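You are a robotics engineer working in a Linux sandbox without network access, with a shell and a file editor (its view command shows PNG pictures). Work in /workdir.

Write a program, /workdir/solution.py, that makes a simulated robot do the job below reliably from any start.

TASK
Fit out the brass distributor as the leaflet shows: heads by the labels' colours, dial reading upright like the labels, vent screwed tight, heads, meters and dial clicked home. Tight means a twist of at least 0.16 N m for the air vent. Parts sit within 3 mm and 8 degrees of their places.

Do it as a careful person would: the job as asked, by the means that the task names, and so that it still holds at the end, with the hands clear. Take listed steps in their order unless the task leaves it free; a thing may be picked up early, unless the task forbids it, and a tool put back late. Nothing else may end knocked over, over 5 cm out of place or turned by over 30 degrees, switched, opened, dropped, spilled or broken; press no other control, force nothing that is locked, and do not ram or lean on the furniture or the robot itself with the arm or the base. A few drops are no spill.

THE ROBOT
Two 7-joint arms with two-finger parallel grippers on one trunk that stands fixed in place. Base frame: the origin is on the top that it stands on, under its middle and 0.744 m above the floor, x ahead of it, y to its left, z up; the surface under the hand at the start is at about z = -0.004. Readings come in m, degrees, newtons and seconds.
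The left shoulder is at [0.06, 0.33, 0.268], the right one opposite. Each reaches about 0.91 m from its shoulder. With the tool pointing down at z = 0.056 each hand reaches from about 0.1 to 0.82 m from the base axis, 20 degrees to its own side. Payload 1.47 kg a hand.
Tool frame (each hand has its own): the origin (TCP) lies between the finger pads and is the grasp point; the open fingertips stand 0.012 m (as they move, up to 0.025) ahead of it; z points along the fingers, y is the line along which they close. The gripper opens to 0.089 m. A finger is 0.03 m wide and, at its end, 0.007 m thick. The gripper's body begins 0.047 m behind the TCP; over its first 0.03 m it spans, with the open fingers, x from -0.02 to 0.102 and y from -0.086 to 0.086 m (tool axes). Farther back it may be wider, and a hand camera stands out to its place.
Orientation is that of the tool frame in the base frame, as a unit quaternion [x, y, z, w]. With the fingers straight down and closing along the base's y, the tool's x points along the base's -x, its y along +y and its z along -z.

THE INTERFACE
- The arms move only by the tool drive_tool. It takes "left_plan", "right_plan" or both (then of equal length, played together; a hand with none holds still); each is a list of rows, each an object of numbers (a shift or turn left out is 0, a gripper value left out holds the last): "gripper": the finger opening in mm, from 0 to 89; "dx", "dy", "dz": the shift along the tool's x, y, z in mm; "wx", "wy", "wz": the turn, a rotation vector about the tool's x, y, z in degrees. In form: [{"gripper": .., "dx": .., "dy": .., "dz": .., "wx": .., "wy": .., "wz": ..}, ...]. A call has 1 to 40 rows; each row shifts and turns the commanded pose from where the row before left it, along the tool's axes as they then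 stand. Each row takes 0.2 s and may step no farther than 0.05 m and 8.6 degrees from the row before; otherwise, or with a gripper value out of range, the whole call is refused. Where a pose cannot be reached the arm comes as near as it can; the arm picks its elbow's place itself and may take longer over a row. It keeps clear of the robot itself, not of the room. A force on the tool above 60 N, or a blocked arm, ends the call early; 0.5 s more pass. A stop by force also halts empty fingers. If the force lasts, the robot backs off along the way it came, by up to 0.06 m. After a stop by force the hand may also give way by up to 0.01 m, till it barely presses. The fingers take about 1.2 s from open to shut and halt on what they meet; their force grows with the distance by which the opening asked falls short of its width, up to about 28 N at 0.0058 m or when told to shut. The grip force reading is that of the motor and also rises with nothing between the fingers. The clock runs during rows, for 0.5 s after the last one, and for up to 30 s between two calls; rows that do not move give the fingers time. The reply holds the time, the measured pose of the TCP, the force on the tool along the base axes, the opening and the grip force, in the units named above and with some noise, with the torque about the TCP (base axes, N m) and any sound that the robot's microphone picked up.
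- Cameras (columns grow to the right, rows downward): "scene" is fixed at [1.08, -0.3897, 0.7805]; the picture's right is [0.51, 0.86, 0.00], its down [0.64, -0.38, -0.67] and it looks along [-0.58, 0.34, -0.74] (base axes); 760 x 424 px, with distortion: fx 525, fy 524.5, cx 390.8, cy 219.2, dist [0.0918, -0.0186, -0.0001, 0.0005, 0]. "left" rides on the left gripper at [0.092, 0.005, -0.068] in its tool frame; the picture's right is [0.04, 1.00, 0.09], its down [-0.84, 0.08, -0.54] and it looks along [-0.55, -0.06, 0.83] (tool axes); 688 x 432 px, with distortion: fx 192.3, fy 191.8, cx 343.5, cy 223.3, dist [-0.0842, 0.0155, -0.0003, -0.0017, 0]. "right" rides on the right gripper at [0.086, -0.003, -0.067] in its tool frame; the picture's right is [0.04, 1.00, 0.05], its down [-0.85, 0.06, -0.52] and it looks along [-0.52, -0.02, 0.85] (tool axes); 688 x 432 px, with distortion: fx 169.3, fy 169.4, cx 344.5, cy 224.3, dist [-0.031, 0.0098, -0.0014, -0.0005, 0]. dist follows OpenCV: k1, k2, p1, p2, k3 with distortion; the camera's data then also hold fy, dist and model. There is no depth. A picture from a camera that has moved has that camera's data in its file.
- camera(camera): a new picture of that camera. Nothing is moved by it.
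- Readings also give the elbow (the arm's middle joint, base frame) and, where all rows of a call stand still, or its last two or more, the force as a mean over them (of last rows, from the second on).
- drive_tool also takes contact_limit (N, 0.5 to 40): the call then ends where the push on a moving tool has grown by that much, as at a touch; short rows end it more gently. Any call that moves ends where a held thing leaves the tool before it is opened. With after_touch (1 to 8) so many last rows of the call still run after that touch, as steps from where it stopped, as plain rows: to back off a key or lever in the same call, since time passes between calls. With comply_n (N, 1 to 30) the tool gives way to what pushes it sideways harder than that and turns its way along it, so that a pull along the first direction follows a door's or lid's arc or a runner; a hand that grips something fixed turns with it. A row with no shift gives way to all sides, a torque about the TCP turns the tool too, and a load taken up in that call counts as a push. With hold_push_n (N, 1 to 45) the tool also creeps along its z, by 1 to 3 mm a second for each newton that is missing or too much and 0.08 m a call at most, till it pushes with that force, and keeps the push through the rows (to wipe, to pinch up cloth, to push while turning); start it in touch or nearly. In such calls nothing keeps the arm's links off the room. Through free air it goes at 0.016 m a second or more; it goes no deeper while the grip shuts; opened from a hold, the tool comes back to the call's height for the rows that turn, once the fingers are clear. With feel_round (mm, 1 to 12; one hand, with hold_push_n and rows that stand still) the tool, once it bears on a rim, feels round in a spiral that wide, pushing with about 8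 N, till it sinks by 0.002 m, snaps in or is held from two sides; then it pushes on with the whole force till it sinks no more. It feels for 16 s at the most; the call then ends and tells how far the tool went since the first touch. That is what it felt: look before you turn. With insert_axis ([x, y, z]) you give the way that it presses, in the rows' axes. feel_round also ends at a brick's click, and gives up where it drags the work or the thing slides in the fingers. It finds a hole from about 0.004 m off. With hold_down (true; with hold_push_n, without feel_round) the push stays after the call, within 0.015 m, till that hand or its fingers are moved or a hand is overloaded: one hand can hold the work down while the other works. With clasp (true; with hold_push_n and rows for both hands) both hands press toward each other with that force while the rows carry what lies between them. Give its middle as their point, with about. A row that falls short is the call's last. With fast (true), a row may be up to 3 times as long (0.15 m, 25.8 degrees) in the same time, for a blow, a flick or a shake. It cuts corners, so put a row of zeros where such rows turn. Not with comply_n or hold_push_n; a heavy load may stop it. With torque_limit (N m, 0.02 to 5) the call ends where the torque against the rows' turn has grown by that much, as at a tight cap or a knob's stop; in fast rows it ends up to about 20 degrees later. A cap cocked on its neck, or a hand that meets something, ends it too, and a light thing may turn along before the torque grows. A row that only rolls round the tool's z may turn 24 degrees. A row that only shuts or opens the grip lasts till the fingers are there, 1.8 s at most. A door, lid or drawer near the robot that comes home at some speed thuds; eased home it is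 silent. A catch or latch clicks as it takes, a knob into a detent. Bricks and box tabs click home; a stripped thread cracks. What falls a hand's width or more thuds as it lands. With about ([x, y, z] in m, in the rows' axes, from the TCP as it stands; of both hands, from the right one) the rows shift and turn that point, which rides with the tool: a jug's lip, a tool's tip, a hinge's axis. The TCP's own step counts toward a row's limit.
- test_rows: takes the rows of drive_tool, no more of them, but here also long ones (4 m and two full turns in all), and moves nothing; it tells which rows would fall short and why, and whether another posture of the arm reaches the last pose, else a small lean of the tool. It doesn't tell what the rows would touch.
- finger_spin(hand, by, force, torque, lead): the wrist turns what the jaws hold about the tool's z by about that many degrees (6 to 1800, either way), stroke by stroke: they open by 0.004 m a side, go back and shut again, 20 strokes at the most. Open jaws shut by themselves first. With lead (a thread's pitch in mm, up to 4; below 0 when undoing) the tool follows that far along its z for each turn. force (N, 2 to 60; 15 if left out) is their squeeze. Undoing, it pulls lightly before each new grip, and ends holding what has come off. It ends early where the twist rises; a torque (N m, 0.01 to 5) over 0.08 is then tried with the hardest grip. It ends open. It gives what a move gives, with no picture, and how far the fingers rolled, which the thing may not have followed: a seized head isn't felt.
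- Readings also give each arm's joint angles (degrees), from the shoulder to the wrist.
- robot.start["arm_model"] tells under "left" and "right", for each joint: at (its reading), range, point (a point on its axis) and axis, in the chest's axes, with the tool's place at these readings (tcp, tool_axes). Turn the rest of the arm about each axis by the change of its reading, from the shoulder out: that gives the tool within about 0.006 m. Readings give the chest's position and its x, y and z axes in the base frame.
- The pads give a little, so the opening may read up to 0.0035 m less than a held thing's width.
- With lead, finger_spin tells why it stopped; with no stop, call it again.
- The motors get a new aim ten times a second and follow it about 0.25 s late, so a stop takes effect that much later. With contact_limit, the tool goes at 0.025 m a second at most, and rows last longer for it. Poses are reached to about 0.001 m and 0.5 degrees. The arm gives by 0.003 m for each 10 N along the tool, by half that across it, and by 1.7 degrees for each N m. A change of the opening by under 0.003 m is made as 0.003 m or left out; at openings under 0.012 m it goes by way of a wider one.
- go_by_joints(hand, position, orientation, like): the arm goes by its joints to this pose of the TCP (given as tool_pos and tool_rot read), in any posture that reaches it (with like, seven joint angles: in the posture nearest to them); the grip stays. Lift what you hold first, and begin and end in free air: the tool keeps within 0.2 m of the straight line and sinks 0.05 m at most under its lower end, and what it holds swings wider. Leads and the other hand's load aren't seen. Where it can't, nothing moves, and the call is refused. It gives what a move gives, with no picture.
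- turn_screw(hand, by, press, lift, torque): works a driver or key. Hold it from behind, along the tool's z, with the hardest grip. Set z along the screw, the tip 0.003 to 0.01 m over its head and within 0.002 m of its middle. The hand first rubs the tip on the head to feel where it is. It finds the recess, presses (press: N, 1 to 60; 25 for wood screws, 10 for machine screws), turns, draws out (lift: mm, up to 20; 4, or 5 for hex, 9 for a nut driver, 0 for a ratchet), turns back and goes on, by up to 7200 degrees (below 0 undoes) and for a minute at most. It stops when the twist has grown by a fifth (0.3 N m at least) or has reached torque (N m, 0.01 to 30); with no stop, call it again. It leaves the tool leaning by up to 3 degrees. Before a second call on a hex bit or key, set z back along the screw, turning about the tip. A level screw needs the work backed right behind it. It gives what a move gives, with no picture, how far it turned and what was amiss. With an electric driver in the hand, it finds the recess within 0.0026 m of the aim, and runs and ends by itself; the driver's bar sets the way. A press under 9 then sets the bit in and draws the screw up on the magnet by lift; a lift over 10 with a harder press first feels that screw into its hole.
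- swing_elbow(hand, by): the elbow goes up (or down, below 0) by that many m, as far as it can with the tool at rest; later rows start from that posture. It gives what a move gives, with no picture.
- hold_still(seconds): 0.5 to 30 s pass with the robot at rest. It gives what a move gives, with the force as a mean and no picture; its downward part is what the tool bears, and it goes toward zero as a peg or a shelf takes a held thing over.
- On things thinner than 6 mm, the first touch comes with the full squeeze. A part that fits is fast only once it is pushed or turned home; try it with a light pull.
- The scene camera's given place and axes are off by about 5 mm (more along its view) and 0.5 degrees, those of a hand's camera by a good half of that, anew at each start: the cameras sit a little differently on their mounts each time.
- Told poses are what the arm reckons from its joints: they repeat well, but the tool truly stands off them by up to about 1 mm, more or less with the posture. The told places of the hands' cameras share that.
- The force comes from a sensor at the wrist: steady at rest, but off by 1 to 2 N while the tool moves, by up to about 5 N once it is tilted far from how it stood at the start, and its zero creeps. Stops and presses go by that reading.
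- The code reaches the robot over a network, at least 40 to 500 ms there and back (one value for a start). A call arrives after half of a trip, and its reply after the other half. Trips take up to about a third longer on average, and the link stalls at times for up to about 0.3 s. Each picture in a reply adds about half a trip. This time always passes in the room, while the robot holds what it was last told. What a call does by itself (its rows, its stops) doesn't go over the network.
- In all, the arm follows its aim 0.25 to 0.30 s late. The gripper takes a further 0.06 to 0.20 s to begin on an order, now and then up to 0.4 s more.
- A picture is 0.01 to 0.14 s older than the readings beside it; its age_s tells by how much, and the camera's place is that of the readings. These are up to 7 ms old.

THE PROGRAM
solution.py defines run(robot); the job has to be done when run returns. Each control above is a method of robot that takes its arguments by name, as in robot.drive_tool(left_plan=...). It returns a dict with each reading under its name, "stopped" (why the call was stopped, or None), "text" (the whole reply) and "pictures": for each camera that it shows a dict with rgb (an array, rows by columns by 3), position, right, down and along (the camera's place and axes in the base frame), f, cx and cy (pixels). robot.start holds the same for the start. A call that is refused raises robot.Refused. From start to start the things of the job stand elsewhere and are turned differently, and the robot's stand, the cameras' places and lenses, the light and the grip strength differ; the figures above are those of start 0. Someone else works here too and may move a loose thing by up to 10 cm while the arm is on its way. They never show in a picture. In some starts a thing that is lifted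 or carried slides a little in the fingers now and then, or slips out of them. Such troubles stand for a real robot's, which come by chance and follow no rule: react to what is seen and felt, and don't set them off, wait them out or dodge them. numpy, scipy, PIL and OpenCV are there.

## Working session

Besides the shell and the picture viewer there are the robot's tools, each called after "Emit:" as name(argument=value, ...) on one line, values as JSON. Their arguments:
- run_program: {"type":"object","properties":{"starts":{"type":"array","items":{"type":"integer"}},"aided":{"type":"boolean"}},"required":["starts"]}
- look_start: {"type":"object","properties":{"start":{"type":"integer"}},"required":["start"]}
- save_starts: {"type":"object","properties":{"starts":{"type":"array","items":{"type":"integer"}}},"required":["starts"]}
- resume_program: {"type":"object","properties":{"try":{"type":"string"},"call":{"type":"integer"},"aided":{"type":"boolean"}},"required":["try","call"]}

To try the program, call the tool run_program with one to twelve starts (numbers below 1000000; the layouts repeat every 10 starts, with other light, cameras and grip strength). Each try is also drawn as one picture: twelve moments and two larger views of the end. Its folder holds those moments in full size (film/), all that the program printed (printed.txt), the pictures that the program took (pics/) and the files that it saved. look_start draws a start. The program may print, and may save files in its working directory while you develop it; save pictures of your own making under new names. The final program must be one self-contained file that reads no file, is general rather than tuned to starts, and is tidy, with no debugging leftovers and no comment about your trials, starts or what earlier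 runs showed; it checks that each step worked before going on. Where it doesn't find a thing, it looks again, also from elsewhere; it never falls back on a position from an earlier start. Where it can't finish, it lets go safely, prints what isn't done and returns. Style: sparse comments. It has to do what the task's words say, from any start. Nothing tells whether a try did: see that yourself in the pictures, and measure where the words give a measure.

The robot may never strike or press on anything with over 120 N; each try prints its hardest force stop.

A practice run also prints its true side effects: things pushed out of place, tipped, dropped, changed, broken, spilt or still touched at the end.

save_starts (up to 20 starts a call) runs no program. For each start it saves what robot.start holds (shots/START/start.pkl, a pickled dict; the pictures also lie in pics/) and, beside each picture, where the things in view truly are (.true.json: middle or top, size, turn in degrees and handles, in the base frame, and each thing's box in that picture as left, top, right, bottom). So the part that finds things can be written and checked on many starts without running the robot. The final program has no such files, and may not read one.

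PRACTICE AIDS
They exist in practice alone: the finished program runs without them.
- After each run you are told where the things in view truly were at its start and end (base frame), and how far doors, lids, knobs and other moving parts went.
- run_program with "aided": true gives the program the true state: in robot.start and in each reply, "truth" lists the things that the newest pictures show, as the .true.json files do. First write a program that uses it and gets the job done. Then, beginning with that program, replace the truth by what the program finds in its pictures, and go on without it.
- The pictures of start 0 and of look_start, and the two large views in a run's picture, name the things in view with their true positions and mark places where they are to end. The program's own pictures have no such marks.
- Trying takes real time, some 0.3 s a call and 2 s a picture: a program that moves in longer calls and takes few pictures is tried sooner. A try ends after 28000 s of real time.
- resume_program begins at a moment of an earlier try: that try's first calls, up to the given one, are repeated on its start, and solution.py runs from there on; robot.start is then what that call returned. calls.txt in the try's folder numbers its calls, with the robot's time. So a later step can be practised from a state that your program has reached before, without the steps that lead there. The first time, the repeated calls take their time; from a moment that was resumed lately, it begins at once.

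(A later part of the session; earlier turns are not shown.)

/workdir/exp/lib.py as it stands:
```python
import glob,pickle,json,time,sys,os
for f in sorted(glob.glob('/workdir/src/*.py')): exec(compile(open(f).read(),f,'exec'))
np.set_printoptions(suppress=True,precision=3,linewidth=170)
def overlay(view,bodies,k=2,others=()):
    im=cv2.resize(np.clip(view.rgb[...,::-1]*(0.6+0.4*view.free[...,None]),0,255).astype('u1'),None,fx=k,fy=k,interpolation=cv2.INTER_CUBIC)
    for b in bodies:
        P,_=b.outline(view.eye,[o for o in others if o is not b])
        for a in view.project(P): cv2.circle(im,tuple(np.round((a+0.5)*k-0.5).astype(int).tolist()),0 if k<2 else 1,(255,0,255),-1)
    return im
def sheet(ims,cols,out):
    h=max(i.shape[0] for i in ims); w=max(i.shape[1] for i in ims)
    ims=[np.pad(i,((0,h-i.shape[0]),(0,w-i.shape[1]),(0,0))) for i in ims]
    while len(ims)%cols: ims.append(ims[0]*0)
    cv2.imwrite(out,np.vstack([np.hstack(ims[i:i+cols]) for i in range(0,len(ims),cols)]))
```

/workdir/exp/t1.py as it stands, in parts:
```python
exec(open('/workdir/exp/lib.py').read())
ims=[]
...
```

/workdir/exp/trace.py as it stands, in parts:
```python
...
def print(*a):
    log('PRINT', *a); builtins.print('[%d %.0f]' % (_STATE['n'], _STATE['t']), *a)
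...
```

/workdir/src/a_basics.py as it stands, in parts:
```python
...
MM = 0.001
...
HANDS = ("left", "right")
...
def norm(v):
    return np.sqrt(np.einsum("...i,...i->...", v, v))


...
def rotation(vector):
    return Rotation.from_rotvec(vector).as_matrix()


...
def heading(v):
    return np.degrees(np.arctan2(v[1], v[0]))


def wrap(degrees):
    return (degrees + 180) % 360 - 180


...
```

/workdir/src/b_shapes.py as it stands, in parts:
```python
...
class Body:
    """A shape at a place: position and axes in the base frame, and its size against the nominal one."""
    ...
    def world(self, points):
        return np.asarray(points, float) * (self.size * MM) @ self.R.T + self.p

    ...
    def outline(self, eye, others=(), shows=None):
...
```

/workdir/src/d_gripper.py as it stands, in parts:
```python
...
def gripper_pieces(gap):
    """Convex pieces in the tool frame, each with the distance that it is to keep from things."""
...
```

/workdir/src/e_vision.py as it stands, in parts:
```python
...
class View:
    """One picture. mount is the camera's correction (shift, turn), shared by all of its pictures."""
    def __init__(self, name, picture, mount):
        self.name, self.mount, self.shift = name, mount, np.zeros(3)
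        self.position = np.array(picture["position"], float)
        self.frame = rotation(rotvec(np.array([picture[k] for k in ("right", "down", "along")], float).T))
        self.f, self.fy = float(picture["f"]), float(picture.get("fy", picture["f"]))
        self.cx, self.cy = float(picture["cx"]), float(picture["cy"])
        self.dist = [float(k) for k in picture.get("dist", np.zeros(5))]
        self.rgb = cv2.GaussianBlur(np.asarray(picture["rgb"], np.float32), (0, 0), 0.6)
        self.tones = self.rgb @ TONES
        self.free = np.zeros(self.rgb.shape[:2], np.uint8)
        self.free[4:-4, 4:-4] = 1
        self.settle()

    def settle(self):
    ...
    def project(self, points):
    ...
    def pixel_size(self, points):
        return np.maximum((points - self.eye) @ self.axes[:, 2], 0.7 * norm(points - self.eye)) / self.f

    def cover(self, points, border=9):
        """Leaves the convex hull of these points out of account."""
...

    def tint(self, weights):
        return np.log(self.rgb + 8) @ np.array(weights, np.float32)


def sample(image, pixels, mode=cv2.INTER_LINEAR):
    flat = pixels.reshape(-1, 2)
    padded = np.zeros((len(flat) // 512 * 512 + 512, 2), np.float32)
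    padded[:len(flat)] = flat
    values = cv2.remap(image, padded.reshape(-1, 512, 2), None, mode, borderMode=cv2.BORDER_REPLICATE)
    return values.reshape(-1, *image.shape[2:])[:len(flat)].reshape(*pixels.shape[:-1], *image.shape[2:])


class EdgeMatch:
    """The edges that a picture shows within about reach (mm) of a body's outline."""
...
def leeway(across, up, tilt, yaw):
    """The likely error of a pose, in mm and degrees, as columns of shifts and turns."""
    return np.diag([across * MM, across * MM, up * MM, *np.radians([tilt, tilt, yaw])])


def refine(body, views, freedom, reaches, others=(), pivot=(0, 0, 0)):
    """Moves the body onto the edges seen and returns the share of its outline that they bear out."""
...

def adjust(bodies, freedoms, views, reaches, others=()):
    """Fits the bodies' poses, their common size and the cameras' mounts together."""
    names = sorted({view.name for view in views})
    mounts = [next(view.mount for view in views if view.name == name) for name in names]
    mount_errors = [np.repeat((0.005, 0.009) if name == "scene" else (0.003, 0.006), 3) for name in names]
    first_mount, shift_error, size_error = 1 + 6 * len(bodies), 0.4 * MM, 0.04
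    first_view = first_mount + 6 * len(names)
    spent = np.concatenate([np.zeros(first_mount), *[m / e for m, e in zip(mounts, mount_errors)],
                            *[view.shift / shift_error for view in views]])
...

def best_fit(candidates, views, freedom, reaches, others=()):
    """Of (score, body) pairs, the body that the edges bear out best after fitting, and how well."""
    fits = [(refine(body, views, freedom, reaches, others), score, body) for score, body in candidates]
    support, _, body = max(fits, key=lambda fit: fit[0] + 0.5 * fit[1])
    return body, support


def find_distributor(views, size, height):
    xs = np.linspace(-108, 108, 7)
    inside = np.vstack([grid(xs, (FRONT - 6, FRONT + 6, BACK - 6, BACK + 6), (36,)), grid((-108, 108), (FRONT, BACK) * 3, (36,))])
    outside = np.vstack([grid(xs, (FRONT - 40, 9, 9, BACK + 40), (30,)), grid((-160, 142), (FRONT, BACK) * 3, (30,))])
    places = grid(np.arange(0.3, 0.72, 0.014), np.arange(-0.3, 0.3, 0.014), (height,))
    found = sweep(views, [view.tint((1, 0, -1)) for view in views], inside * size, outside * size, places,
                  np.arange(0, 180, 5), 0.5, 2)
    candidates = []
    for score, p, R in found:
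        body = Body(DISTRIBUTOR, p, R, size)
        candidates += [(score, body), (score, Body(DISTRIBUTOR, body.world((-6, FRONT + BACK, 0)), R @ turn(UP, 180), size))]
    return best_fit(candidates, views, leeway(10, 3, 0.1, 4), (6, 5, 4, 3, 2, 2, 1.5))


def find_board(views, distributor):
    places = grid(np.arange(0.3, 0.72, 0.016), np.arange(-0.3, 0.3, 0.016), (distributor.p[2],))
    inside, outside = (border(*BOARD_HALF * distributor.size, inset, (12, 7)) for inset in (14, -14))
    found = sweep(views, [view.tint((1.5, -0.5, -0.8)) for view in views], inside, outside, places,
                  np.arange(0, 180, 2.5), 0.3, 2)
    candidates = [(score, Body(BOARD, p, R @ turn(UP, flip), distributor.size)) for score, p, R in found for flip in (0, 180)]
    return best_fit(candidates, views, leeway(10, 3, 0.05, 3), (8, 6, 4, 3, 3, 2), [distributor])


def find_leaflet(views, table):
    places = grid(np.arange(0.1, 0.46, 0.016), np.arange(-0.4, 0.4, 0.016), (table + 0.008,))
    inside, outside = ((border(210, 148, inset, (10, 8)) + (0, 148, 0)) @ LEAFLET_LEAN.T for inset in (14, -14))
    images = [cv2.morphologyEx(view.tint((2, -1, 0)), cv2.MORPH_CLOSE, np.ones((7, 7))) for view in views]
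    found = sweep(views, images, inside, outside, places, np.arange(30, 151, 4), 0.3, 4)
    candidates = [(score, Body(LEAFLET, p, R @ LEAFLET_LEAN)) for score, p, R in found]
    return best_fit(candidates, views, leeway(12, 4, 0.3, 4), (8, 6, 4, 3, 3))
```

Emit:
run_program(starts=[20,21,22,23,24,25,26,27,28,29,1,8], aided=true)

```text
start 20: the simulator could not run this start; take another

start 21: the program ran to its end; ended at 122 s after 72 calls; force stops 0; side effects: none; picture: runs/007_start21/film.png
truly, at the start (base frame, m): brass distributor middle [0.505, 0.083, 0.04], turned 88.0 degrees; valve insert middle [0.502, -0.228, 0.025], turned 15.0 degrees; valve insert middle [0.567, -0.204, 0.025], turned 126.0 degrees; valve insert middle [0.635, -0.183, 0.016], turned 3.0 degrees; red valve head middle [0.615, 0.312, 0.025], turned 46.0 degrees; flow meter middle [0.462, -0.094, 0.017], turned -27.0 degrees; green valve head middle [0.705, 0.43, 0.016], turned -30.0 degrees; flow meter middle [0.405, -0.133, 0.017], turned 164.0 degrees; blue valve head middle [0.501, 0.55, 0.016], turned -46.0 degrees; flow meter middle [0.454, -0.271, 0.017], turned -146.0 degrees; air vent middle [0.426, 0.28, 0.022], turned 33.0 degrees; temperature dial middle [0.46, 0.43, 0.023], turned 74.0 degrees; distributor leaflet middle [0.196, 0.017, 0.13], turned 89.0 degrees; distributor parts board middle [0.503, 0.079, 0.013], turned 88.0 degrees
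truly, at the end (base frame, m): brass distributor middle [0.505, 0.083, 0.04], turned 88.0 degrees; valve insert middle [0.502, -0.228, 0.025], turned 15.0 degrees; valve insert middle [0.567, -0.204, 0.025], turned 126.0 degrees; valve insert middle [0.635, -0.183, 0.016], turned 3.0 degrees; red valve head middle [0.615, 0.312, 0.025], turned 46.0 degrees; flow meter middle [0.462, -0.094, 0.017], turned -27.0 degrees; green valve head middle [0.705, 0.43, 0.016], turned -30.0 degrees; flow meter middle [0.405, -0.133, 0.017], turned 164.0 degrees; blue valve head middle [0.501, 0.55, 0.016], turned -46.0 degrees; flow meter middle [0.454, -0.271, 0.017], turned -146.0 degrees; air vent middle [0.426, 0.28, 0.022], turned 33.0 degrees; temperature dial middle [0.46, 0.43, 0.023], turned 74.0 degrees

start 22: the program ran to its end; ended at 88 s after 72 calls; force stops 0; side effects: none; picture: runs/007_start22/film.png
truly, at the start (base frame, m): brass distributor middle [0.471, 0.071, 0.037], turned -178.0 degrees; valve insert middle [0.481, -0.184, 0.024], turned -62.0 degrees; valve insert middle [0.472, -0.119, 0.024], turned -94.0 degrees; valve insert middle [0.459, -0.243, 0.024], turned -4.0 degrees; red valve head middle [0.63, 0.187, 0.02], turned 43.0 degrees; flow meter middle [0.377, -0.125, 0.016], turned 132.0 degrees; green valve head middle [0.54, 0.338, 0.024], turned 89.0 degrees; flow meter middle [0.421, -0.155, 0.037], turned 87.0 degrees; blue valve head middle [0.667, 0.388, 0.015], turned 2.0 degrees; flow meter middle [0.411, -0.239, 0.016], turned 109.0 degrees; air vent middle [0.44, 0.269, 0.021], turned 123.0 degrees; temperature dial middle [0.444, 0.39, 0.024], turned 87.0 degrees; distributor parts board middle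 [0.486, 0.093, 0.012], turned 87.0 degrees; distributor leaflet middle [0.194, 0.049, 0.13], turned 84.0 degrees
truly, at the end (base frame, m): brass distributor middle [0.471, 0.071, 0.037], turned -178.0 degrees; valve insert middle [0.481, -0.184, 0.024], turned -62.0 degrees; valve insert middle [0.472, -0.119, 0.024], turned -94.0 degrees; valve insert middle [0.459, -0.243, 0.024], turned -4.0 degrees; red valve head middle [0.63, 0.187, 0.02], turned 43.0 degrees; flow meter middle [0.377, -0.125, 0.016], turned 132.0 degrees; green valve head middle [0.54, 0.338, 0.024], turned 89.0 degrees; flow meter middle [0.421, -0.155, 0.037], turned 87.0 degrees; blue valve head middle [0.667, 0.388, 0.015], turned 2.0 degrees; flow meter middle [0.411, -0.239, 0.016], turned 109.0 degrees; air vent middle [0.44, 0.269, 0.021], turned 123.0 degrees; temperature dial middle [0.444, 0.39, 0.024], turned 87.0 degrees

start 23: the program ran to its end; ended at 96 s after 73 calls; force stops 0; side effects: none; picture: runs/007_start23/film.png
truly, at the start (base frame, m): brass distributor middle [0.503, -0.034, 0.033], turned -171.0 degrees; valve insert middle [0.62, -0.251, 0.0], turned -94.0 degrees; valve insert middle [0.422, -0.331, 0.018], turned 70.0 degrees; valve insert middle [0.425, -0.404, 0.009], turned -180.0 degrees; red valve head middle [0.646, 0.177, 0.018], turned 154.0 degrees; flow meter middle [0.44, -0.176, 0.009], turned -33.0 degrees; green valve head middle [0.579, 0.228, 0.018], turned 39.0 degrees; flow meter middle [0.385, -0.187, 0.01], turned -120.0 degrees; blue valve head middle [0.751, 0.244, 0.009], turned -65.0 degrees; flow meter middle [0.38, -0.268, 0.009], turned -133.0 degrees; air vent middle [0.488, 0.173, 0.015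], turned 23.0 degrees; temperature dial middle [0.513, 0.351, 0.016], turned 82.0 degrees; distributor leaflet middle [0.195, 0.045, 0.123], turned 84.0 degrees; distributor parts board middle [0.501, 0.001, 0.006], turned 81.0 degrees
truly, at the end (base frame, m): brass distributor middle [0.503, -0.034, 0.033], turned -171.0 degrees; valve insert middle [0.62, -0.251, 0.0], turned -94.0 degrees; valve insert middle [0.422, -0.331, 0.018], turned 70.0 degrees; valve insert middle [0.425, -0.404, 0.009], turned -180.0 degrees; red valve head middle [0.646, 0.177, 0.018], turned 154.0 degrees; flow meter middle [0.44, -0.176, 0.009], turned -33.0 degrees; green valve head middle [0.579, 0.228, 0.018], turned 39.0 degrees; flow meter middle [0.385, -0.187, 0.01], turned -120.0 degrees; blue valve head middle [0.751, 0.244, 0.009], turned -65.0 degrees; flow meter middle [0.38, -0.268, 0.009], turned -133.0 degrees; air vent middle [0.488, 0.173, 0.015], turned 23.0 degrees; temperature dial middle [0.513, 0.351, 0.016], turned 82.0 degrees

start 24: the simulator could not run this start; take another

start 25: the program ran to its end; ended at 105 s after 73 calls; force stops 0; side effects: none; picture: runs/007_start25/film.png
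truly, at the start (base frame, m): brass distributor middle [0.517, -0.116, 0.031], turned 176.0 degrees; valve insert middle [0.661, -0.314, 0.017], turned -156.0 degrees; valve insert middle [0.589, -0.413, 0.017], turned 61.0 degrees; valve insert middle [0.665, -0.482, 0.008], turned 59.0 degrees; red valve head middle [0.504, 0.082, 0.017], turned -74.0 degrees; flow meter middle [0.491, -0.262, 0.009], turned 110.0 degrees; green valve head middle [0.527, 0.212, 0.017], turned 22.0 degrees; flow meter middle [0.457, -0.313, 0.008], turned 49.0 degrees; blue valve head middle [0.627, 0.247, 0.013], turned -9.0 degrees; flow meter middle [0.547, -0.454, 0.008], turned -64.0 degrees; air vent middle [0.408, 0.103, 0.014], turned 54.0 degrees; temperature dial middle [0.378, 0.221, 0.015], turned -38.0 degrees; distributor parts board middle [0.516, -0.096, 0.005], turned 100.0 degrees; distributor leaflet middle [0.222, -0.162, 0.123], turned 103.0 degrees
truly, at the end (base frame, m): brass distributor middle [0.517, -0.116, 0.031], turned 176.0 degrees; valve insert middle [0.661, -0.314, 0.017], turned -156.0 degrees; valve insert middle [0.589, -0.413, 0.017], turned 61.0 degrees; valve insert middle [0.665, -0.482, 0.008], turned 59.0 degrees; red valve head middle [0.504, 0.082, 0.017], turned -74.0 degrees; flow meter middle [0.491, -0.262, 0.009], turned 110.0 degrees; green valve head middle [0.527, 0.212, 0.017], turned 22.0 degrees; flow meter middle [0.457, -0.313, 0.008], turned 49.0 degrees; blue valve head middle [0.627, 0.247, 0.013], turned -9.0 degrees; flow meter middle [0.547, -0.454, 0.008], turned -64.0 degrees; air vent middle [0.408, 0.103, 0.014], turned 54.0 degrees; temperature dial middle [0.378, 0.221, 0.015], turned -38.0 degrees

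start 26: the program ran to its end; ended at 104 s after 72 calls; force stops 0; side effects: none; picture: runs/007_start26/film.png
truly, at the start (base frame, m): brass distributor middle [0.487, 0.04, 0.032], turned -167.0 degrees; valve insert middle [0.583, -0.311, 0.002], turned 1.0 degrees; valve insert middle [0.591, -0.226, 0.019], turned -100.0 degrees; valve insert middle [0.633, -0.206, 0.019], turned 90.0 degrees; red valve head middle [0.526, 0.205, 0.019], turned 66.0 degrees; flow meter middle [0.466, -0.101, 0.032], turned 89.0 degrees; green valve head middle [0.531, 0.303, 0.019], turned 145.0 degrees; flow meter middle [0.455, -0.134, 0.011], turned -28.0 degrees; blue valve head middle [0.586, 0.418, 0.024], turned 89.0 degrees; flow meter middle [0.427, -0.205, 0.011], turned -132.0 degrees; air vent middle [0.424, 0.202, 0.016], turned -54.0 degrees; temperature dial middle [0.47, 0.288, 0.017], turned -128.0 degrees; distributor leaflet middle [0.184, -0.015, 0.125], turned 91.0 degrees; distributor parts board middle [0.522, 0.087, 0.007], turned 89.0 degrees
truly, at the end (base frame, m): brass distributor middle [0.487, 0.04, 0.032], turned -167.0 degrees; valve insert middle [0.583, -0.311, 0.002], turned 1.0 degrees; valve insert middle [0.591, -0.226, 0.019], turned -100.0 degrees; valve insert middle [0.633, -0.206, 0.019], turned 90.0 degrees; red valve head middle [0.526, 0.205, 0.019], turned 66.0 degrees; flow meter middle [0.466, -0.101, 0.032], turned 89.0 degrees; green valve head middle [0.531, 0.303, 0.019], turned 145.0 degrees; flow meter middle [0.455, -0.134, 0.011], turned -28.0 degrees; blue valve head middle [0.586, 0.418, 0.024], turned 89.0 degrees; flow meter middle [0.427, -0.205, 0.011], turned -132.0 degrees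; air vent middle [0.424, 0.202, 0.016], turned -54.0 degrees; temperature dial middle [0.47, 0.288, 0.017], turned -128.0 degrees

start 27: the program ran to its end; ended at 100 s after 72 calls; force stops 0; side effects: none; picture: runs/007_start27/film.png
truly, at the start (base frame, m): brass distributor middle [0.473, 0.046, 0.033], turned -179.0 degrees; valve insert middle [0.67, -0.287, 0.02], turned -36.0 degrees; valve insert middle [0.624, -0.235, 0.02], turned -135.0 degrees; valve insert middle [0.632, -0.149, 0.02], turned 176.0 degrees; red valve head middle [0.53, 0.205, 0.02], turned 75.0 degrees; flow meter middle [0.431, -0.124, 0.011], turned 10.0 degrees; green valve head middle [0.499, 0.331, 0.02], turned 7.0 degrees; flow meter middle [0.454, -0.213, 0.011], turned 11.0 degrees; blue valve head middle [0.517, 0.425, 0.02], turned -59.0 degrees; flow meter middle [0.477, -0.277, 0.011], turned 42.0 degrees; air vent middle [0.385, 0.261, 0.017], turned 33.0 degrees; temperature dial middle [0.369, 0.334, 0.018], turned 175.0 degrees; distributor leaflet middle [0.17, -0.027, 0.125], turned 105.0 degrees; distributor parts board middle [0.498, 0.071, 0.007], turned 99.0 degrees
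truly, at the end (base frame, m): brass distributor middle [0.473, 0.046, 0.033], turned -179.0 degrees; valve insert middle [0.67, -0.287, 0.02], turned -36.0 degrees; valve insert middle [0.624, -0.235, 0.02], turned -135.0 degrees; valve insert middle [0.632, -0.149, 0.02], turned 176.0 degrees; red valve head middle [0.53, 0.205, 0.02], turned 75.0 degrees; flow meter middle [0.431, -0.124, 0.011], turned 10.0 degrees; green valve head middle [0.499, 0.331, 0.02], turned 7.0 degrees; flow meter middle [0.454, -0.213, 0.011], turned 11.0 degrees; blue valve head middle [0.517, 0.425, 0.02], turned -59.0 degrees; flow meter middle [0.477, -0.277, 0.011], turned 42.0 degrees; air vent middle [0.385, 0.261, 0.017], turned 33.0 degrees; temperature dial middle [0.369, 0.334, 0.018], turned 175.0 degrees

start 28: the program ran to its end; ended at 85 s after 72 calls; force stops 0; side effects: none; picture: runs/007_start28/film.png
truly, at the start (base frame, m): brass distributor middle [0.456, 0.094, 0.034], turned 175.0 degrees; valve insert middle [0.572, -0.157, 0.019], turned 167.0 degrees; valve insert middle [0.67, -0.203, 0.002], turned -74.0 degrees; valve insert middle [0.577, -0.044, 0.019], turned -170.0 degrees; red valve head middle [0.548, 0.28, 0.011], turned 20.0 degrees; flow meter middle [0.428, -0.065, 0.011], turned 84.0 degrees; green valve head middle [0.438, 0.372, 0.025], turned 104.0 degrees; flow meter middle [0.422, -0.114, 0.011], turned 23.0 degrees; blue valve head middle [0.486, 0.427, 0.019], turned 111.0 degrees; flow meter middle [0.501, -0.221, 0.011], turned -7.0 degrees; air vent middle [0.331, 0.298, 0.016], turned -26.0 degrees; temperature dial middle [0.285, 0.375, 0.014], turned 83.0 degrees; distributor leaflet middle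 [0.196, 0.013, 0.126], turned 103.0 degrees; distributor parts board middle [0.447, 0.102, 0.008], turned 104.0 degrees
truly, at the end (base frame, m): brass distributor middle [0.456, 0.094, 0.034], turned 175.0 degrees; valve insert middle [0.572, -0.157, 0.019], turned 167.0 degrees; valve insert middle [0.67, -0.203, 0.002], turned -74.0 degrees; valve insert middle [0.577, -0.044, 0.019], turned -170.0 degrees; red valve head middle [0.548, 0.28, 0.011], turned 20.0 degrees; flow meter middle [0.428, -0.065, 0.011], turned 84.0 degrees; green valve head middle [0.438, 0.372, 0.025], turned 104.0 degrees; flow meter middle [0.422, -0.114, 0.011], turned 23.0 degrees; blue valve head middle [0.486, 0.427, 0.019], turned 111.0 degrees; flow meter middle [0.501, -0.221, 0.011], turned -7.0 degrees; air vent middle [0.331, 0.298, 0.016], turned -26.0 degrees; temperature dial middle [0.285, 0.375, 0.014], turned 83.0 degrees

start 29: the program ran to its end; ended at 108 s after 73 calls; force stops 0; side effects: none; picture: runs/007_start29/film.png
truly, at the start (base frame, m): brass distributor middle [0.468, -0.122, 0.039], turned 154.0 degrees; valve insert middle [0.617, -0.332, 0.024], turned 177.0 degrees; valve insert middle [0.615, -0.381, 0.024], turned 141.0 degrees; valve insert middle [0.509, -0.285, 0.024], turned 63.0 degrees; red valve head middle [0.541, 0.078, 0.024], turned -58.0 degrees; flow meter middle [0.42, -0.324, 0.016], turned 46.0 degrees; green valve head middle [0.527, 0.149, 0.024], turned -10.0 degrees; flow meter middle [0.417, -0.364, 0.016], turned -68.0 degrees; blue valve head middle [0.624, 0.287, 0.016], turned -71.0 degrees; flow meter middle [0.438, -0.467, 0.016], turned 170.0 degrees; air vent middle [0.389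, 0.11, 0.021], turned -123.0 degrees; temperature dial middle [0.411, 0.246, 0.022], turned -19.0 degrees; distributor leaflet middle [0.17, 0.001, 0.13], turned 91.0 degrees; distributor parts board middle [0.495, -0.105, 0.012], turned 91.0 degrees
truly, at the end (base frame, m): brass distributor middle [0.468, -0.122, 0.039], turned 154.0 degrees; valve insert middle [0.617, -0.332, 0.024], turned 177.0 degrees; valve insert middle [0.615, -0.381, 0.024], turned 141.0 degrees; valve insert middle [0.509, -0.285, 0.024], turned 63.0 degrees; red valve head middle [0.541, 0.078, 0.024], turned -58.0 degrees; flow meter middle [0.42, -0.324, 0.016], turned 46.0 degrees; green valve head middle [0.527, 0.149, 0.024], turned -10.0 degrees; flow meter middle [0.417, -0.364, 0.016], turned -68.0 degrees; blue valve head middle [0.624, 0.287, 0.016], turned -71.0 degrees; flow meter middle [0.438, -0.467, 0.016], turned 170.0 degrees; air vent middle [0.389, 0.11, 0.021], turned -123.0 degrees; temperature dial middle [0.411, 0.246, 0.022], turned -19.0 degrees

start 1: the program ran to its end; ended at 105 s after 72 calls; force stops 0; side effects: none; picture: runs/007_start1/film.png
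truly, at the start (base frame, m): brass distributor middle [0.505, 0.083, 0.04], turned 88.0 degrees; valve insert middle [0.502, -0.228, 0.025], turned 15.0 degrees; valve insert middle [0.567, -0.204, 0.025], turned 126.0 degrees; valve insert middle [0.635, -0.183, 0.016], turned 3.0 degrees; red valve head middle [0.606, 0.303, 0.025], turned -134.0 degrees; flow meter middle [0.462, -0.095, 0.017], turned -27.0 degrees; green valve head middle [0.69, 0.394, 0.022], turned 22.0 degrees; flow meter middle [0.404, -0.133, 0.017], turned -179.0 degrees; blue valve head middle [0.494, 0.576, 0.016], turned 126.0 degrees; flow meter middle [0.452, -0.266, 0.017], turned 131.0 degrees; air vent middle [0.424, 0.279, 0.022], turned 33.0 degrees; temperature dial middle [0.46, 0.43, 0.023], turned 74.0 degrees; distributor parts board middle [0.503, 0.079, 0.013], turned 88.0 degrees; distributor leaflet middle [0.196, 0.017, 0.13], turned 89.0 degrees
truly, at the end (base frame, m): brass distributor middle [0.505, 0.083, 0.04], turned 88.0 degrees; valve insert middle [0.502, -0.228, 0.025], turned 15.0 degrees; valve insert middle [0.567, -0.204, 0.025], turned 126.0 degrees; valve insert middle [0.635, -0.183, 0.016], turned 3.0 degrees; red valve head middle [0.606, 0.303, 0.025], turned -134.0 degrees; flow meter middle [0.462, -0.095, 0.017], turned -27.0 degrees; green valve head middle [0.69, 0.394, 0.022], turned 22.0 degrees; flow meter middle [0.404, -0.133, 0.017], turned -179.0 degrees; blue valve head middle [0.494, 0.576, 0.016], turned 126.0 degrees; flow meter middle [0.452, -0.266, 0.017], turned 131.0 degrees; air vent middle [0.424, 0.279, 0.022], turned 33.0 degrees; temperature dial middle [0.46, 0.43, 0.023], turned 74.0 degrees

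start 8: the program ran to its end; ended at 89 s after 74 calls; force stops 0; side effects: none; picture: runs/007_start8/film.png
truly, at the start (base frame, m): brass distributor middle [0.456, 0.094, 0.034], turned 175.0 degrees; valve insert middle [0.572, -0.157, 0.019], turned 167.0 degrees; valve insert middle [0.687, -0.199, 0.002], turned -72.0 degrees; valve insert middle [0.577, -0.044, 0.019], turned -170.0 degrees; red valve head middle [0.557, 0.284, 0.011], turned 20.0 degrees; flow meter middle [0.429, -0.067, 0.011], turned -3.0 degrees; green valve head middle [0.438, 0.372, 0.025], turned 104.0 degrees; flow meter middle [0.422, -0.113, 0.011], turned 23.0 degrees; blue valve head middle [0.486, 0.427, 0.019], turned 111.0 degrees; flow meter middle [0.501, -0.221, 0.011], turned -7.0 degrees; air vent middle [0.331, 0.298, 0.016], turned -26.0 degrees; temperature dial middle [0.291, 0.374, 0.014], turned 84.0 degrees; distributor parts board middle [0.447, 0.102, 0.008], turned 104.0 degrees; distributor leaflet middle [0.196, 0.013, 0.126], turned 103.0 degrees
truly, at the end (base frame, m): brass distributor middle [0.456, 0.094, 0.034], turned 175.0 degrees; valve insert middle [0.572, -0.157, 0.019], turned 167.0 degrees; valve insert middle [0.687, -0.199, 0.002], turned -72.0 degrees; valve insert middle [0.577, -0.044, 0.019], turned -170.0 degrees; red valve head middle [0.557, 0.284, 0.011], turned 20.0 degrees; flow meter middle [0.429, -0.067, 0.011], turned -3.0 degrees; green valve head middle [0.438, 0.372, 0.025], turned 104.0 degrees; flow meter middle [0.422, -0.113, 0.011], turned 23.0 degrees; blue valve head middle [0.486, 0.427, 0.019], turned 111.0 degrees; flow meter middle [0.501, -0.221, 0.011], turned -7.0 degrees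; air vent middle [0.331, 0.298, 0.016], turned -26.0 degrees; temperature dial middle [0.291, 0.374, 0.014], turned 84.0 degrees
```

```bash
cd /workdir && python3 - <<'E'
s=open('src/e_vision.py').read()
s=s.replace('''        self.free[4:-4, 4:-4] = 1
''','''        self.free[4:-4, 4:-4] = 1
        self.maps = {}
''')
s=s.replace('''    def tint(self, weights):''','''    def lines(self, spread):
        """For each of eight directions, how clearly an edge runs within spread pixels of each pixel."""
        if "lines" not in self.maps:
            gx, gy = (cv2.Sobel(self.tones, cv2.CV_32F, *order, scale=1 / 8) for order in ((1, 0), (0, 1)))
            xx, yy, xy = (gx * gx).sum(2), (gy * gy).sum(2), (gx * gy).sum(2)
            energy, angle = xx + yy, np.arctan2(2 * xy, xx - yy) / 2
            pixels = np.moveaxis(np.indices(energy.shape, np.float32)[::-1], 0, -1)
            across = np.dstack([np.cos(angle), np.sin(angle)])
            ridge = energy >= 0.95 * np.maximum(sample(energy, pixels + across), sample(energy, pixels - across))
            faint = (0.022 * self.tones[..., 0] + 0.6) ** 2 + 4 * np.median(energy)
            strength = 255 * ridge * energy ** 2 / (energy ** 2 + faint ** 2)
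            self.maps["lines"] = [(strength * np.maximum(np.cos(2 * angle - k * np.pi / 4), 0) ** 2).astype(np.uint8)
                                  for k in range(8)]
        if spread not in self.maps:
            layers = wider = self.maps["lines"]
            for k in range(1, spread + 1):
                element = cv2.getStructuringElement(cv2.MORPH_CROSS if k % 2 else cv2.MORPH_RECT, (3, 3))
                wider = [cv2.dilate(layer, element) for layer in wider]
                layers = [cv2.max(a, cv2.convertScaleAbs(b, alpha=1 - (k / (spread + 1)) ** 2)) for a, b in zip(layers, wider)]
            self.maps[spread] = np.array(layers)
        return self.maps[spread]

    def tally(self, maps, layers, points):
        """Sums the maps over each row of points, each point in its own layer, and counts the points seen."""
        height, width = self.free.shape
        pixels = (self.project(points) + 0.5).astype(np.int32)
        index = pixels[..., 1].clip(0, height - 1) * width + pixels[..., 0].clip(0, width - 1)
        seen = self.free.take(index)
        return (maps.take(index + layers * height * width) * seen).sum(1) / 255, seen.sum(1)

    def tint(self, weights):''')
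s=s.replace('''def adjust(''','''def carried(body, points, ps, Rs):
    """Where points of the body would lie in each of these poses."""
    return (((points - body.p) @ body.R).astype(np.float32) @ np.swapaxes(Rs, -1, -2).astype(np.float32)
            + ps[:, None].astype(np.float32))


def edge_agreement(body, views, ps, Rs, slack, others=(), most=300):
    """How well edges within slack (mm) bear out each of many poses near the body's own."""
    total, seen = 0, 1e-9
    for view in views:
        points, tangents = body.outline(view.eye, others)
        points, tangents = (a[::len(points) // most + 1] for a in (points, tangents))
        run = view.project(points + 1e-4 * tangents) - view.project(points)
        layers = np.round(np.arctan2(run[:, 0], -run[:, 1]) * 8 / np.pi).astype(int) % 8
        fineness = MM / view.pixel_size(body.p)
        found, count = view.tally(view.lines(int(np.clip(round(slack * fineness), 1, 5))), layers, carried(body, points, ps, Rs))
        total, seen = total + fineness * found, seen + fineness * (0.85 * count + 0.15 * len(points))
    return total / seen


def shake(body, views, freedom, slacks, others=(), tries=1200):
    """Moves the body to the best of many poses around it, in narrowing rounds."""
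    draws = np.random.default_rng(0).normal(size=(len(slacks), tries, freedom.shape[1]))
    draws[:, 0] = 0
    for k, slack in enumerate(slacks):
        motions = draws[k] @ freedom.T * 0.5 ** k
        ps, Rs = body.p + motions[:, :3], rotation(motions[:, 3:]) @ body.R
        scores = edge_agreement(body, views, ps, Rs, slack, others)
        body.p, body.R = ps[scores.argmax()], Rs[scores.argmax()]
    return scores.max()


def adjust(''')
s=s.replace('''def best_fit(candidates, views, freedom, reaches, others=()):
    """Of (score, body) pairs, the body that the edges bear out best after fitting, and how well."""
    fits = [(refine(body, views, freedom, reaches, others), score, body) for score, body in candidates]
''','''def best_fit(candidates, views, freedom, slacks, others=()):
    """Of (score, body) pairs, the body that the edges bear out best after fitting, and how well."""
    fits = [(shake(body, views, freedom, slacks, others), score, body) for score, body in candidates]
''')
s=s.replace("leeway(10, 3, 0.1, 4), (6, 5, 4, 3, 2, 2, 1.5))","leeway(9, 3, 0, 3.5), (6, 4, 3))")
s=s.replace("leeway(10, 3, 0.05, 3), (8, 6, 4, 3, 3, 2),","leeway(9, 3, 0, 2), (10, 7, 5),")
s=s.replace("leeway(12, 4, 0.3, 4), (8, 6, 4, 3, 3))","leeway(12, 4, 0.3, 3), (10, 6, 4))")
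s=s.replace('''def find_leaflet(''','''def find_size(distributor, board, views):
    """Both bodies at the size and height at which they fit the pictures best."""
    fits = []
    for size in np.arange(0.92, 1.11, 0.02):
        pair = [Body(body.shape, body.p, body.R, size) for body in (distributor, board)]
        score = shake(pair[0], views, leeway(4, 3, 0, 1.5), (4, 3), tries=400)
        fits.append((score + shake(pair[1], views, leeway(6, 3, 0, 1), (6, 4), pair[:1], tries=400), size, pair))
    return max(fits)[2]


def find_leaflet(''')
open('src/e_vision.py','w').write(s)
E
cat >> exp/lib.py <<'E'
def load_run(d,upto=None):
    M=pickle.load(open(d+'/meta.pkl','rb')); F=sorted(glob.glob(d+'/pics/*.png'),key=lambda f:int(os.path.basename(f).split('_')[0]))
    F0=[f for f in F if os.path.basename(f).startswith('000_')]; F=F[len(F0):]; k=0
    for m in M:
        if m['n']==0: m['file']=d+'/pics/000_%s.png'%m['name']
        else: m['file']=F[k] if k<len(F) else None; k+=1
    return M
def mkview(m,mounts):
    v=View(m['name'],dict(m,rgb=cv2.imread(m['file'])[...,::-1]),mounts[m['name']]); v.meta=m; r=m['read']
    for h in HANDS:
        if h==v.name or m['n']==0:
            p,R=np.array(r[h+'_tool_pos']),Rotation.from_quat(r[h+'_tool_rot']).as_matrix()
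            for pts,_ in gripper_pieces(round(max(0,r[h+'_finger_gap'])*1000))[:9]: v.cover(pts@R.T+p)
    return v
def truth_all(M):
    T=[]
    for m in M:
        for t in m['truth'] or []:
            if not any(u['name']==t['name'] and norm(np.array(u['centre'])-t['centre'])<0.012 for u in T): T.append(t)
    return T
E
cat > exp/t2.py <<'E'
exec(open('/workdir/exp/lib.py').read())
for d in sys.argv[1:]:
    M=load_run(d); mounts={k:np.zeros(6) for k in ('left','right','scene')}; V=[mkview(m,mounts) for m in M]; T={t['name']:t for t in truth_all(M)}
    def e(b,n,loc): return np.round((b.world(loc)-T[n]['centre'])*1000,1).tolist(),round(float(wrap(heading(b.R[:,0])-T[n]['yaw'])),1)
    def rep(tag): print(d[-7:],tag,'%.1fs'%(time.time()-t0),e(D,'brass distributor',(0,0,31.8)),e(B,'distributor parts board',(0,0,6)),round(D.size,3),round(T['distributor parts board']['size'][0]/.731,3),flush=True)
    t0=time.time()
    D,a=find_distributor(V[:3],1.02,0.004); B,b=find_board(V[:3],D); L,c=find_leaflet(V[:3],B.p[2]-0.0087); rep('coarse %.2f %.2f %.2f'%(a,b,c))
    use=[]
    for h in HANDS:
        w=[v for v in V[3:] if v.name==h][1:]; use+=w[:3]+w[-3:]
    D,B=find_size(D,B,[use[i] for i in (1,3,7,9)]); rep('size  ')
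    adjust([D,B],[leeway(5,5,.5,3),leeway(5,5,.05,3)],use,(4,3,2,1.5,1,1)); rep('adjust')
    print('    ',[(np.round(m[:3]*1000,1).tolist(),np.round(np.degrees(m[3:]),2).tolist()) for m in list(mounts.values())[:2]],'shift',np.round(np.std([v.shift for v in use],0)*1000,2),'tilt',np.round(np.degrees(D.R[:2,2]),2))
    print('    ',np.round([EdgeMatch(D,v,1).support.mean() for v in use],2))
    pickle.dump(dict(D=(D.p,D.R,D.size),B=(B.p,B.R,B.size),L=(L.p,L.R),mounts=mounts),open(d+'/cal.pkl','wb'))
E
export OMP_NUM_THREADS=1 OPENBLAS_NUM_THREADS=1; rm -rf runs/007_start20 runs/007_start24; R=(runs/00[67]_*); python3 -W ignore exp/t2.py ${R[@]:6} > /tmp/o1 & python3 -W ignore exp/t2.py ${R[@]:0:6}; wait; cat /tmp/o1
```

```text
_start4 coarse 0.51 0.48 0.74 2.5s ([-1.1, -3.9, 4.0], -0.1) ([-1.4, -5.7, 6.5], -1.0) 1.02 1.062
_start4 size   3.3s ([-0.2, 0.8, 2.0], 0.1) ([0.9, 2.5, 2.3], -0.2) 1.06 1.062
_start4 adjust 3.7s ([0.7, 0.6, 2.1], -0.1) ([1.0, 1.0, 1.1], -0.1) 1.062 1.062
     [([0.1, 2.6, 3.1], [0.17, 0.18, -0.09]), ([0.3, 1.4, -0.9], [0.08, 0.1, -0.16])] shift [0.29 0.26 0.57] tilt [-0.32 -0.05]
     [0.68 0.81 0.76 0.71 0.63 0.57  nan  nan 0.73 0.78 0.79 0.77]
_start7 coarse 0.52 0.58 0.45 2.2s ([-3.5, -3.9, 4.8], -0.6) ([-6.2, -7.9, 12.5], -0.2) 1.02 1.062
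_start7 size   3.1s ([1.6, -1.7, -0.6], 0.3) ([1.5, 0.4, 4.7], -1.1) 1.06 1.062
_start7 adjust 3.4s ([-0.5, 0.6, 1.5], -0.1) ([0.6, 0.7, 2.5], -0.6) 1.06 1.062
     [([3.1, 2.0, 4.5], [0.3, -0.03, 0.18]), ([-1.3, 1.6, -4.9], [0.05, 0.15, 0.02])] shift [0.36 0.37 0.35] tilt [-0.73 -0.36]
     [ nan 0.67 0.69 0.73 0.71 0.65 0.91 0.85 0.64 0.76 0.76 0.76]
_start1 coarse 0.42 0.53 0.57 2.2s ([-3.7, -8.4, 0.9], -0.9) ([-3.1, -8.8, 6.1], 0.0) 1.02 1.057
_start1 size   3.0s ([4.1, -1.6, -1.1], -1.4) ([3.1, 0.8, 6.1], -0.8) 1.06 1.057
_start1 adjust 3.5s ([2.5, -0.0, -4.5], -0.9) ([1.0, 0.8, 1.1], -0.5) 1.058 1.057
     [([0.3, -0.4, 5.5], [0.07, 0.02, 0.14]), ([-0.9, -3.6, 3.0], [-0.01, -0.06, 0.17])] shift [0.36 0.27 0.5 ] tilt [0.04 0.15]
     [0.52 0.8  0.57 0.8  0.46 0.78 0.56 0.18 0.63 0.4  0.58 0.4 ]
start21 coarse 0.46 0.65 0.68 2.2s ([0.7, 0.9, 2.1], 0.2) ([0.4, -5.5, 4.3], -0.1) 1.02 1.057
start21 size   3.1s ([1.2, -1.6, 3.3], -0.4) ([-1.1, -1.6, -4.0], -0.7) 1.06 1.057
start21 adjust 3.5s ([0.7, -0.0, -1.1], -0.4) ([0.4, -0.0, -2.9], -0.5) 1.061 1.057
     [([-3.7, -1.4, 3.3], [0.03, 0.17, 0.19]), ([-0.4, -1.8, -2.3], [0.2, -0.02, 0.16])] shift [0.39 0.45 0.3 ] tilt [0.19 0.08]
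     [0.84 0.81 0.83 0.82 0.78 0.8  0.76  nan 0.7  0.66 0.79 0.63]
start22 coarse 0.51 0.62 0.63 2.3s ([-0.4, 2.3, 6.4], 0.3) ([0.5, 6.0, 6.5], -0.1) 1.02 1.012
start22 size   3.1s ([-0.4, -0.4, -0.3], 0.2) ([-0.3, -0.5, 6.2], -0.2) 1.0 1.012
start22 adjust 3.5s ([0.1, 1.1, 0.3], 0.3) ([-0.2, 1.6, 1.4], 0.0) 1.008 1.012
     [([0.6, -1.5, 3.7], [0.17, -0.01, 0.33]), ([-1.5, -2.7, -1.0], [-0.15, -0.04, -0.0])] shift [0.25 0.57 0.29] tilt [-0.68  0.  ]
     [0.73 0.73 0.78 0.68 0.66 0.8  0.7   nan 0.72 0.77 0.73 0.76]
start23 coarse 0.36 0.49 0.55 2.2s ([0.6, -0.9, 4.9], -0.3) ([-0.8, -4.8, 9.2], -0.5) 1.02 1.051
start23 size   3.1s ([-0.1, -0.5, 3.1], -0.1) ([-4.2, 1.0, 0.9], -0.2) 1.06 1.051
start23 adjust 3.5s ([-0.3, -0.7, 2.1], -0.1) ([-0.1, 0.5, 1.7], -0.5) 1.05 1.051
     [([-1.5, 0.4, 1.8], [0.07, 0.17, -0.09]), ([1.2, -2.5, -1.0], [0.06, -0.15, -0.15])] shift [0.48 0.4  0.4 ] tilt [-0.2  -0.02]
     [0.83 0.77  nan 0.8  0.71 0.73 0.67  nan 0.61 0.74 0.58 0.7 ]
start25 coarse 0.61 0.74 0.66 2.5s ([-3.5, -1.6, 8.7], 1.1) ([-4.0, 1.5, 7.5], 0.2) 1.02 1.016
start25 size   3.3s ([2.0, 1.6, 5.8], 1.4) ([3.4, 0.8, 5.1], -0.4) 1.02 1.016
start25 adjust 3.7s ([0.2, 1.4, 5.7], 0.5) ([0.5, 1.4, 5.7], -0.1) 1.017 1.016
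     [([2.3, 2.4, -0.6], [0.09, -0.2, 0.22]), ([-0.6, -1.0, 1.6], [-0.16, -0.02, 0.05])] shift [0.58 0.44 0.34] tilt [-0.13 -0.11]
     [0.51  nan 0.59 0.75 0.42 0.43 0.7  0.69 0.82 0.74 0.74 0.73]
start26 coarse 0.58 0.67 0.55 2.1s ([-3.7, -3.2, 8.7], 0.5) ([-1.5, 3.6, 6.0], -0.7) 1.02 1.012
start26 size   2.9s ([2.6, -1.5, 1.0], -0.3) ([3.6, 3.7, 2.4], -0.5) 1.02 1.012
start26 adjust 3.3s ([-0.1, -0.0, -0.9], 0.4) ([0.4, 1.7, -0.5], -0.3) 1.012 1.012
     [([1.7, 1.0, 6.3], [0.43, 0.22, 0.16]), ([1.5, -3.3, 4.5], [-0.48, -0.03, -0.3])] shift [0.39 0.4  0.38] tilt [-0.66 -0.07]
     [0.73 0.8   nan 0.78 0.65 0.77 0.66  nan 0.74 0.76 0.79 0.75]
start27 coarse 0.46 0.59 0.66 2.2s ([0.5, -0.6, 1.7], -0.4) ([1.7, -9.5, 1.2], -0.8) 1.02 1.062
start27 size   3.0s ([3.0, -1.2, 2.9], -0.1) ([2.0, 0.4, 3.5], -0.6) 1.06 1.062
start27 adjust 3.4s ([0.5, -0.3, 0.6], -0.2) ([1.1, 0.5, 0.6], -0.4) 1.061 1.062
     [([1.1, 1.7, 3.1], [-0.1, -0.14, 0.15]), ([-0.5, -1.8, 1.3], [-0.23, 0.21, -0.24])] shift [0.23 0.12 0.25] tilt [-0.8  -0.14]
     [0.82  nan 0.8  0.76 0.79 0.81 0.67  nan 0.74 0.74 0.74 0.74]
start28 coarse 0.41 0.52 0.65 2.4s ([-6.8, -1.3, -0.4], 0.2) ([-9.0, 11.1, -3.7], -0.0) 1.02 1.007
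start28 size   3.2s ([1.2, -0.9, 3.0], -0.2) ([-0.5, -1.7, 0.9], -0.4) 1.0 1.007
start28 adjust 3.6s ([-0.3, -0.4, -0.8], 0.1) ([-0.6, -0.2, -0.7], 0.0) 1.005 1.007
     [([0.5, 2.3, 2.3], [-0.05, -0.07, -0.3]), ([1.0, -3.3, 1.9], [0.06, 0.16, -0.39])] shift [0.35 0.17 0.25] tilt [ 0.06 -0.03]
     [0.82  nan 0.83 0.78 0.77 0.82 0.73  nan 0.75 0.76 0.75 0.74]
start29 coarse 0.52 0.69 0.62 2.2s ([-6.6, 1.4, 7.6], -0.6) ([-6.1, 2.1, 7.7], 0.2) 1.02 1.038
start29 size   3.1s ([1.1, -3.7, 6.9], -0.9) ([2.3, -2.9, 9.3], 0.4) 1.02 1.038
start29 adjust 3.5s ([1.2, -2.3, 7.1], -0.6) ([1.8, -2.5, 8.0], 0.3) 1.028 1.038
     [([0.1, -0.4, 0.0], [-0.05, -0.13, -0.03]), ([-1.0, 1.0, -1.4], [-0.45, 0.06, -0.16])] shift [0.34 0.54 0.5 ] tilt [-0.11 -0.59]
     [0.52 0.94 0.46 0.79 0.47 0.36 0.75 0.68 0.66 0.76 0.69 0.66]
_start8 coarse 0.55 0.62 0.68 2.3s ([-2.9, 1.5, -1.1], -0.6) ([-2.7, 5.7, -0.2], -0.1) 1.02 1.007
_start8 size   3.1s ([-1.3, -4.5, -6.6], 0.1) ([-1.8, 5.7, -3.5], 0.2) 1.04 1.007
_start8 adjust 3.5s ([-0.3, -3.1, -6.2], 0.1) ([-1.6, 4.5, -4.3], 0.4) 1.031 1.007
     [([0.1, -1.3, -2.6], [-0.29, 0.09, -0.26]), ([-1.5, -1.8, 1.5], [0.13, 0.03, 0.12])] shift [0.64 0.62 0.91] tilt [-0.06 -0.78]
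     [0.76  nan 0.73 0.81 0.58 0.51 0.43 0.18 0.3  0.76 0.39 0.38]
```

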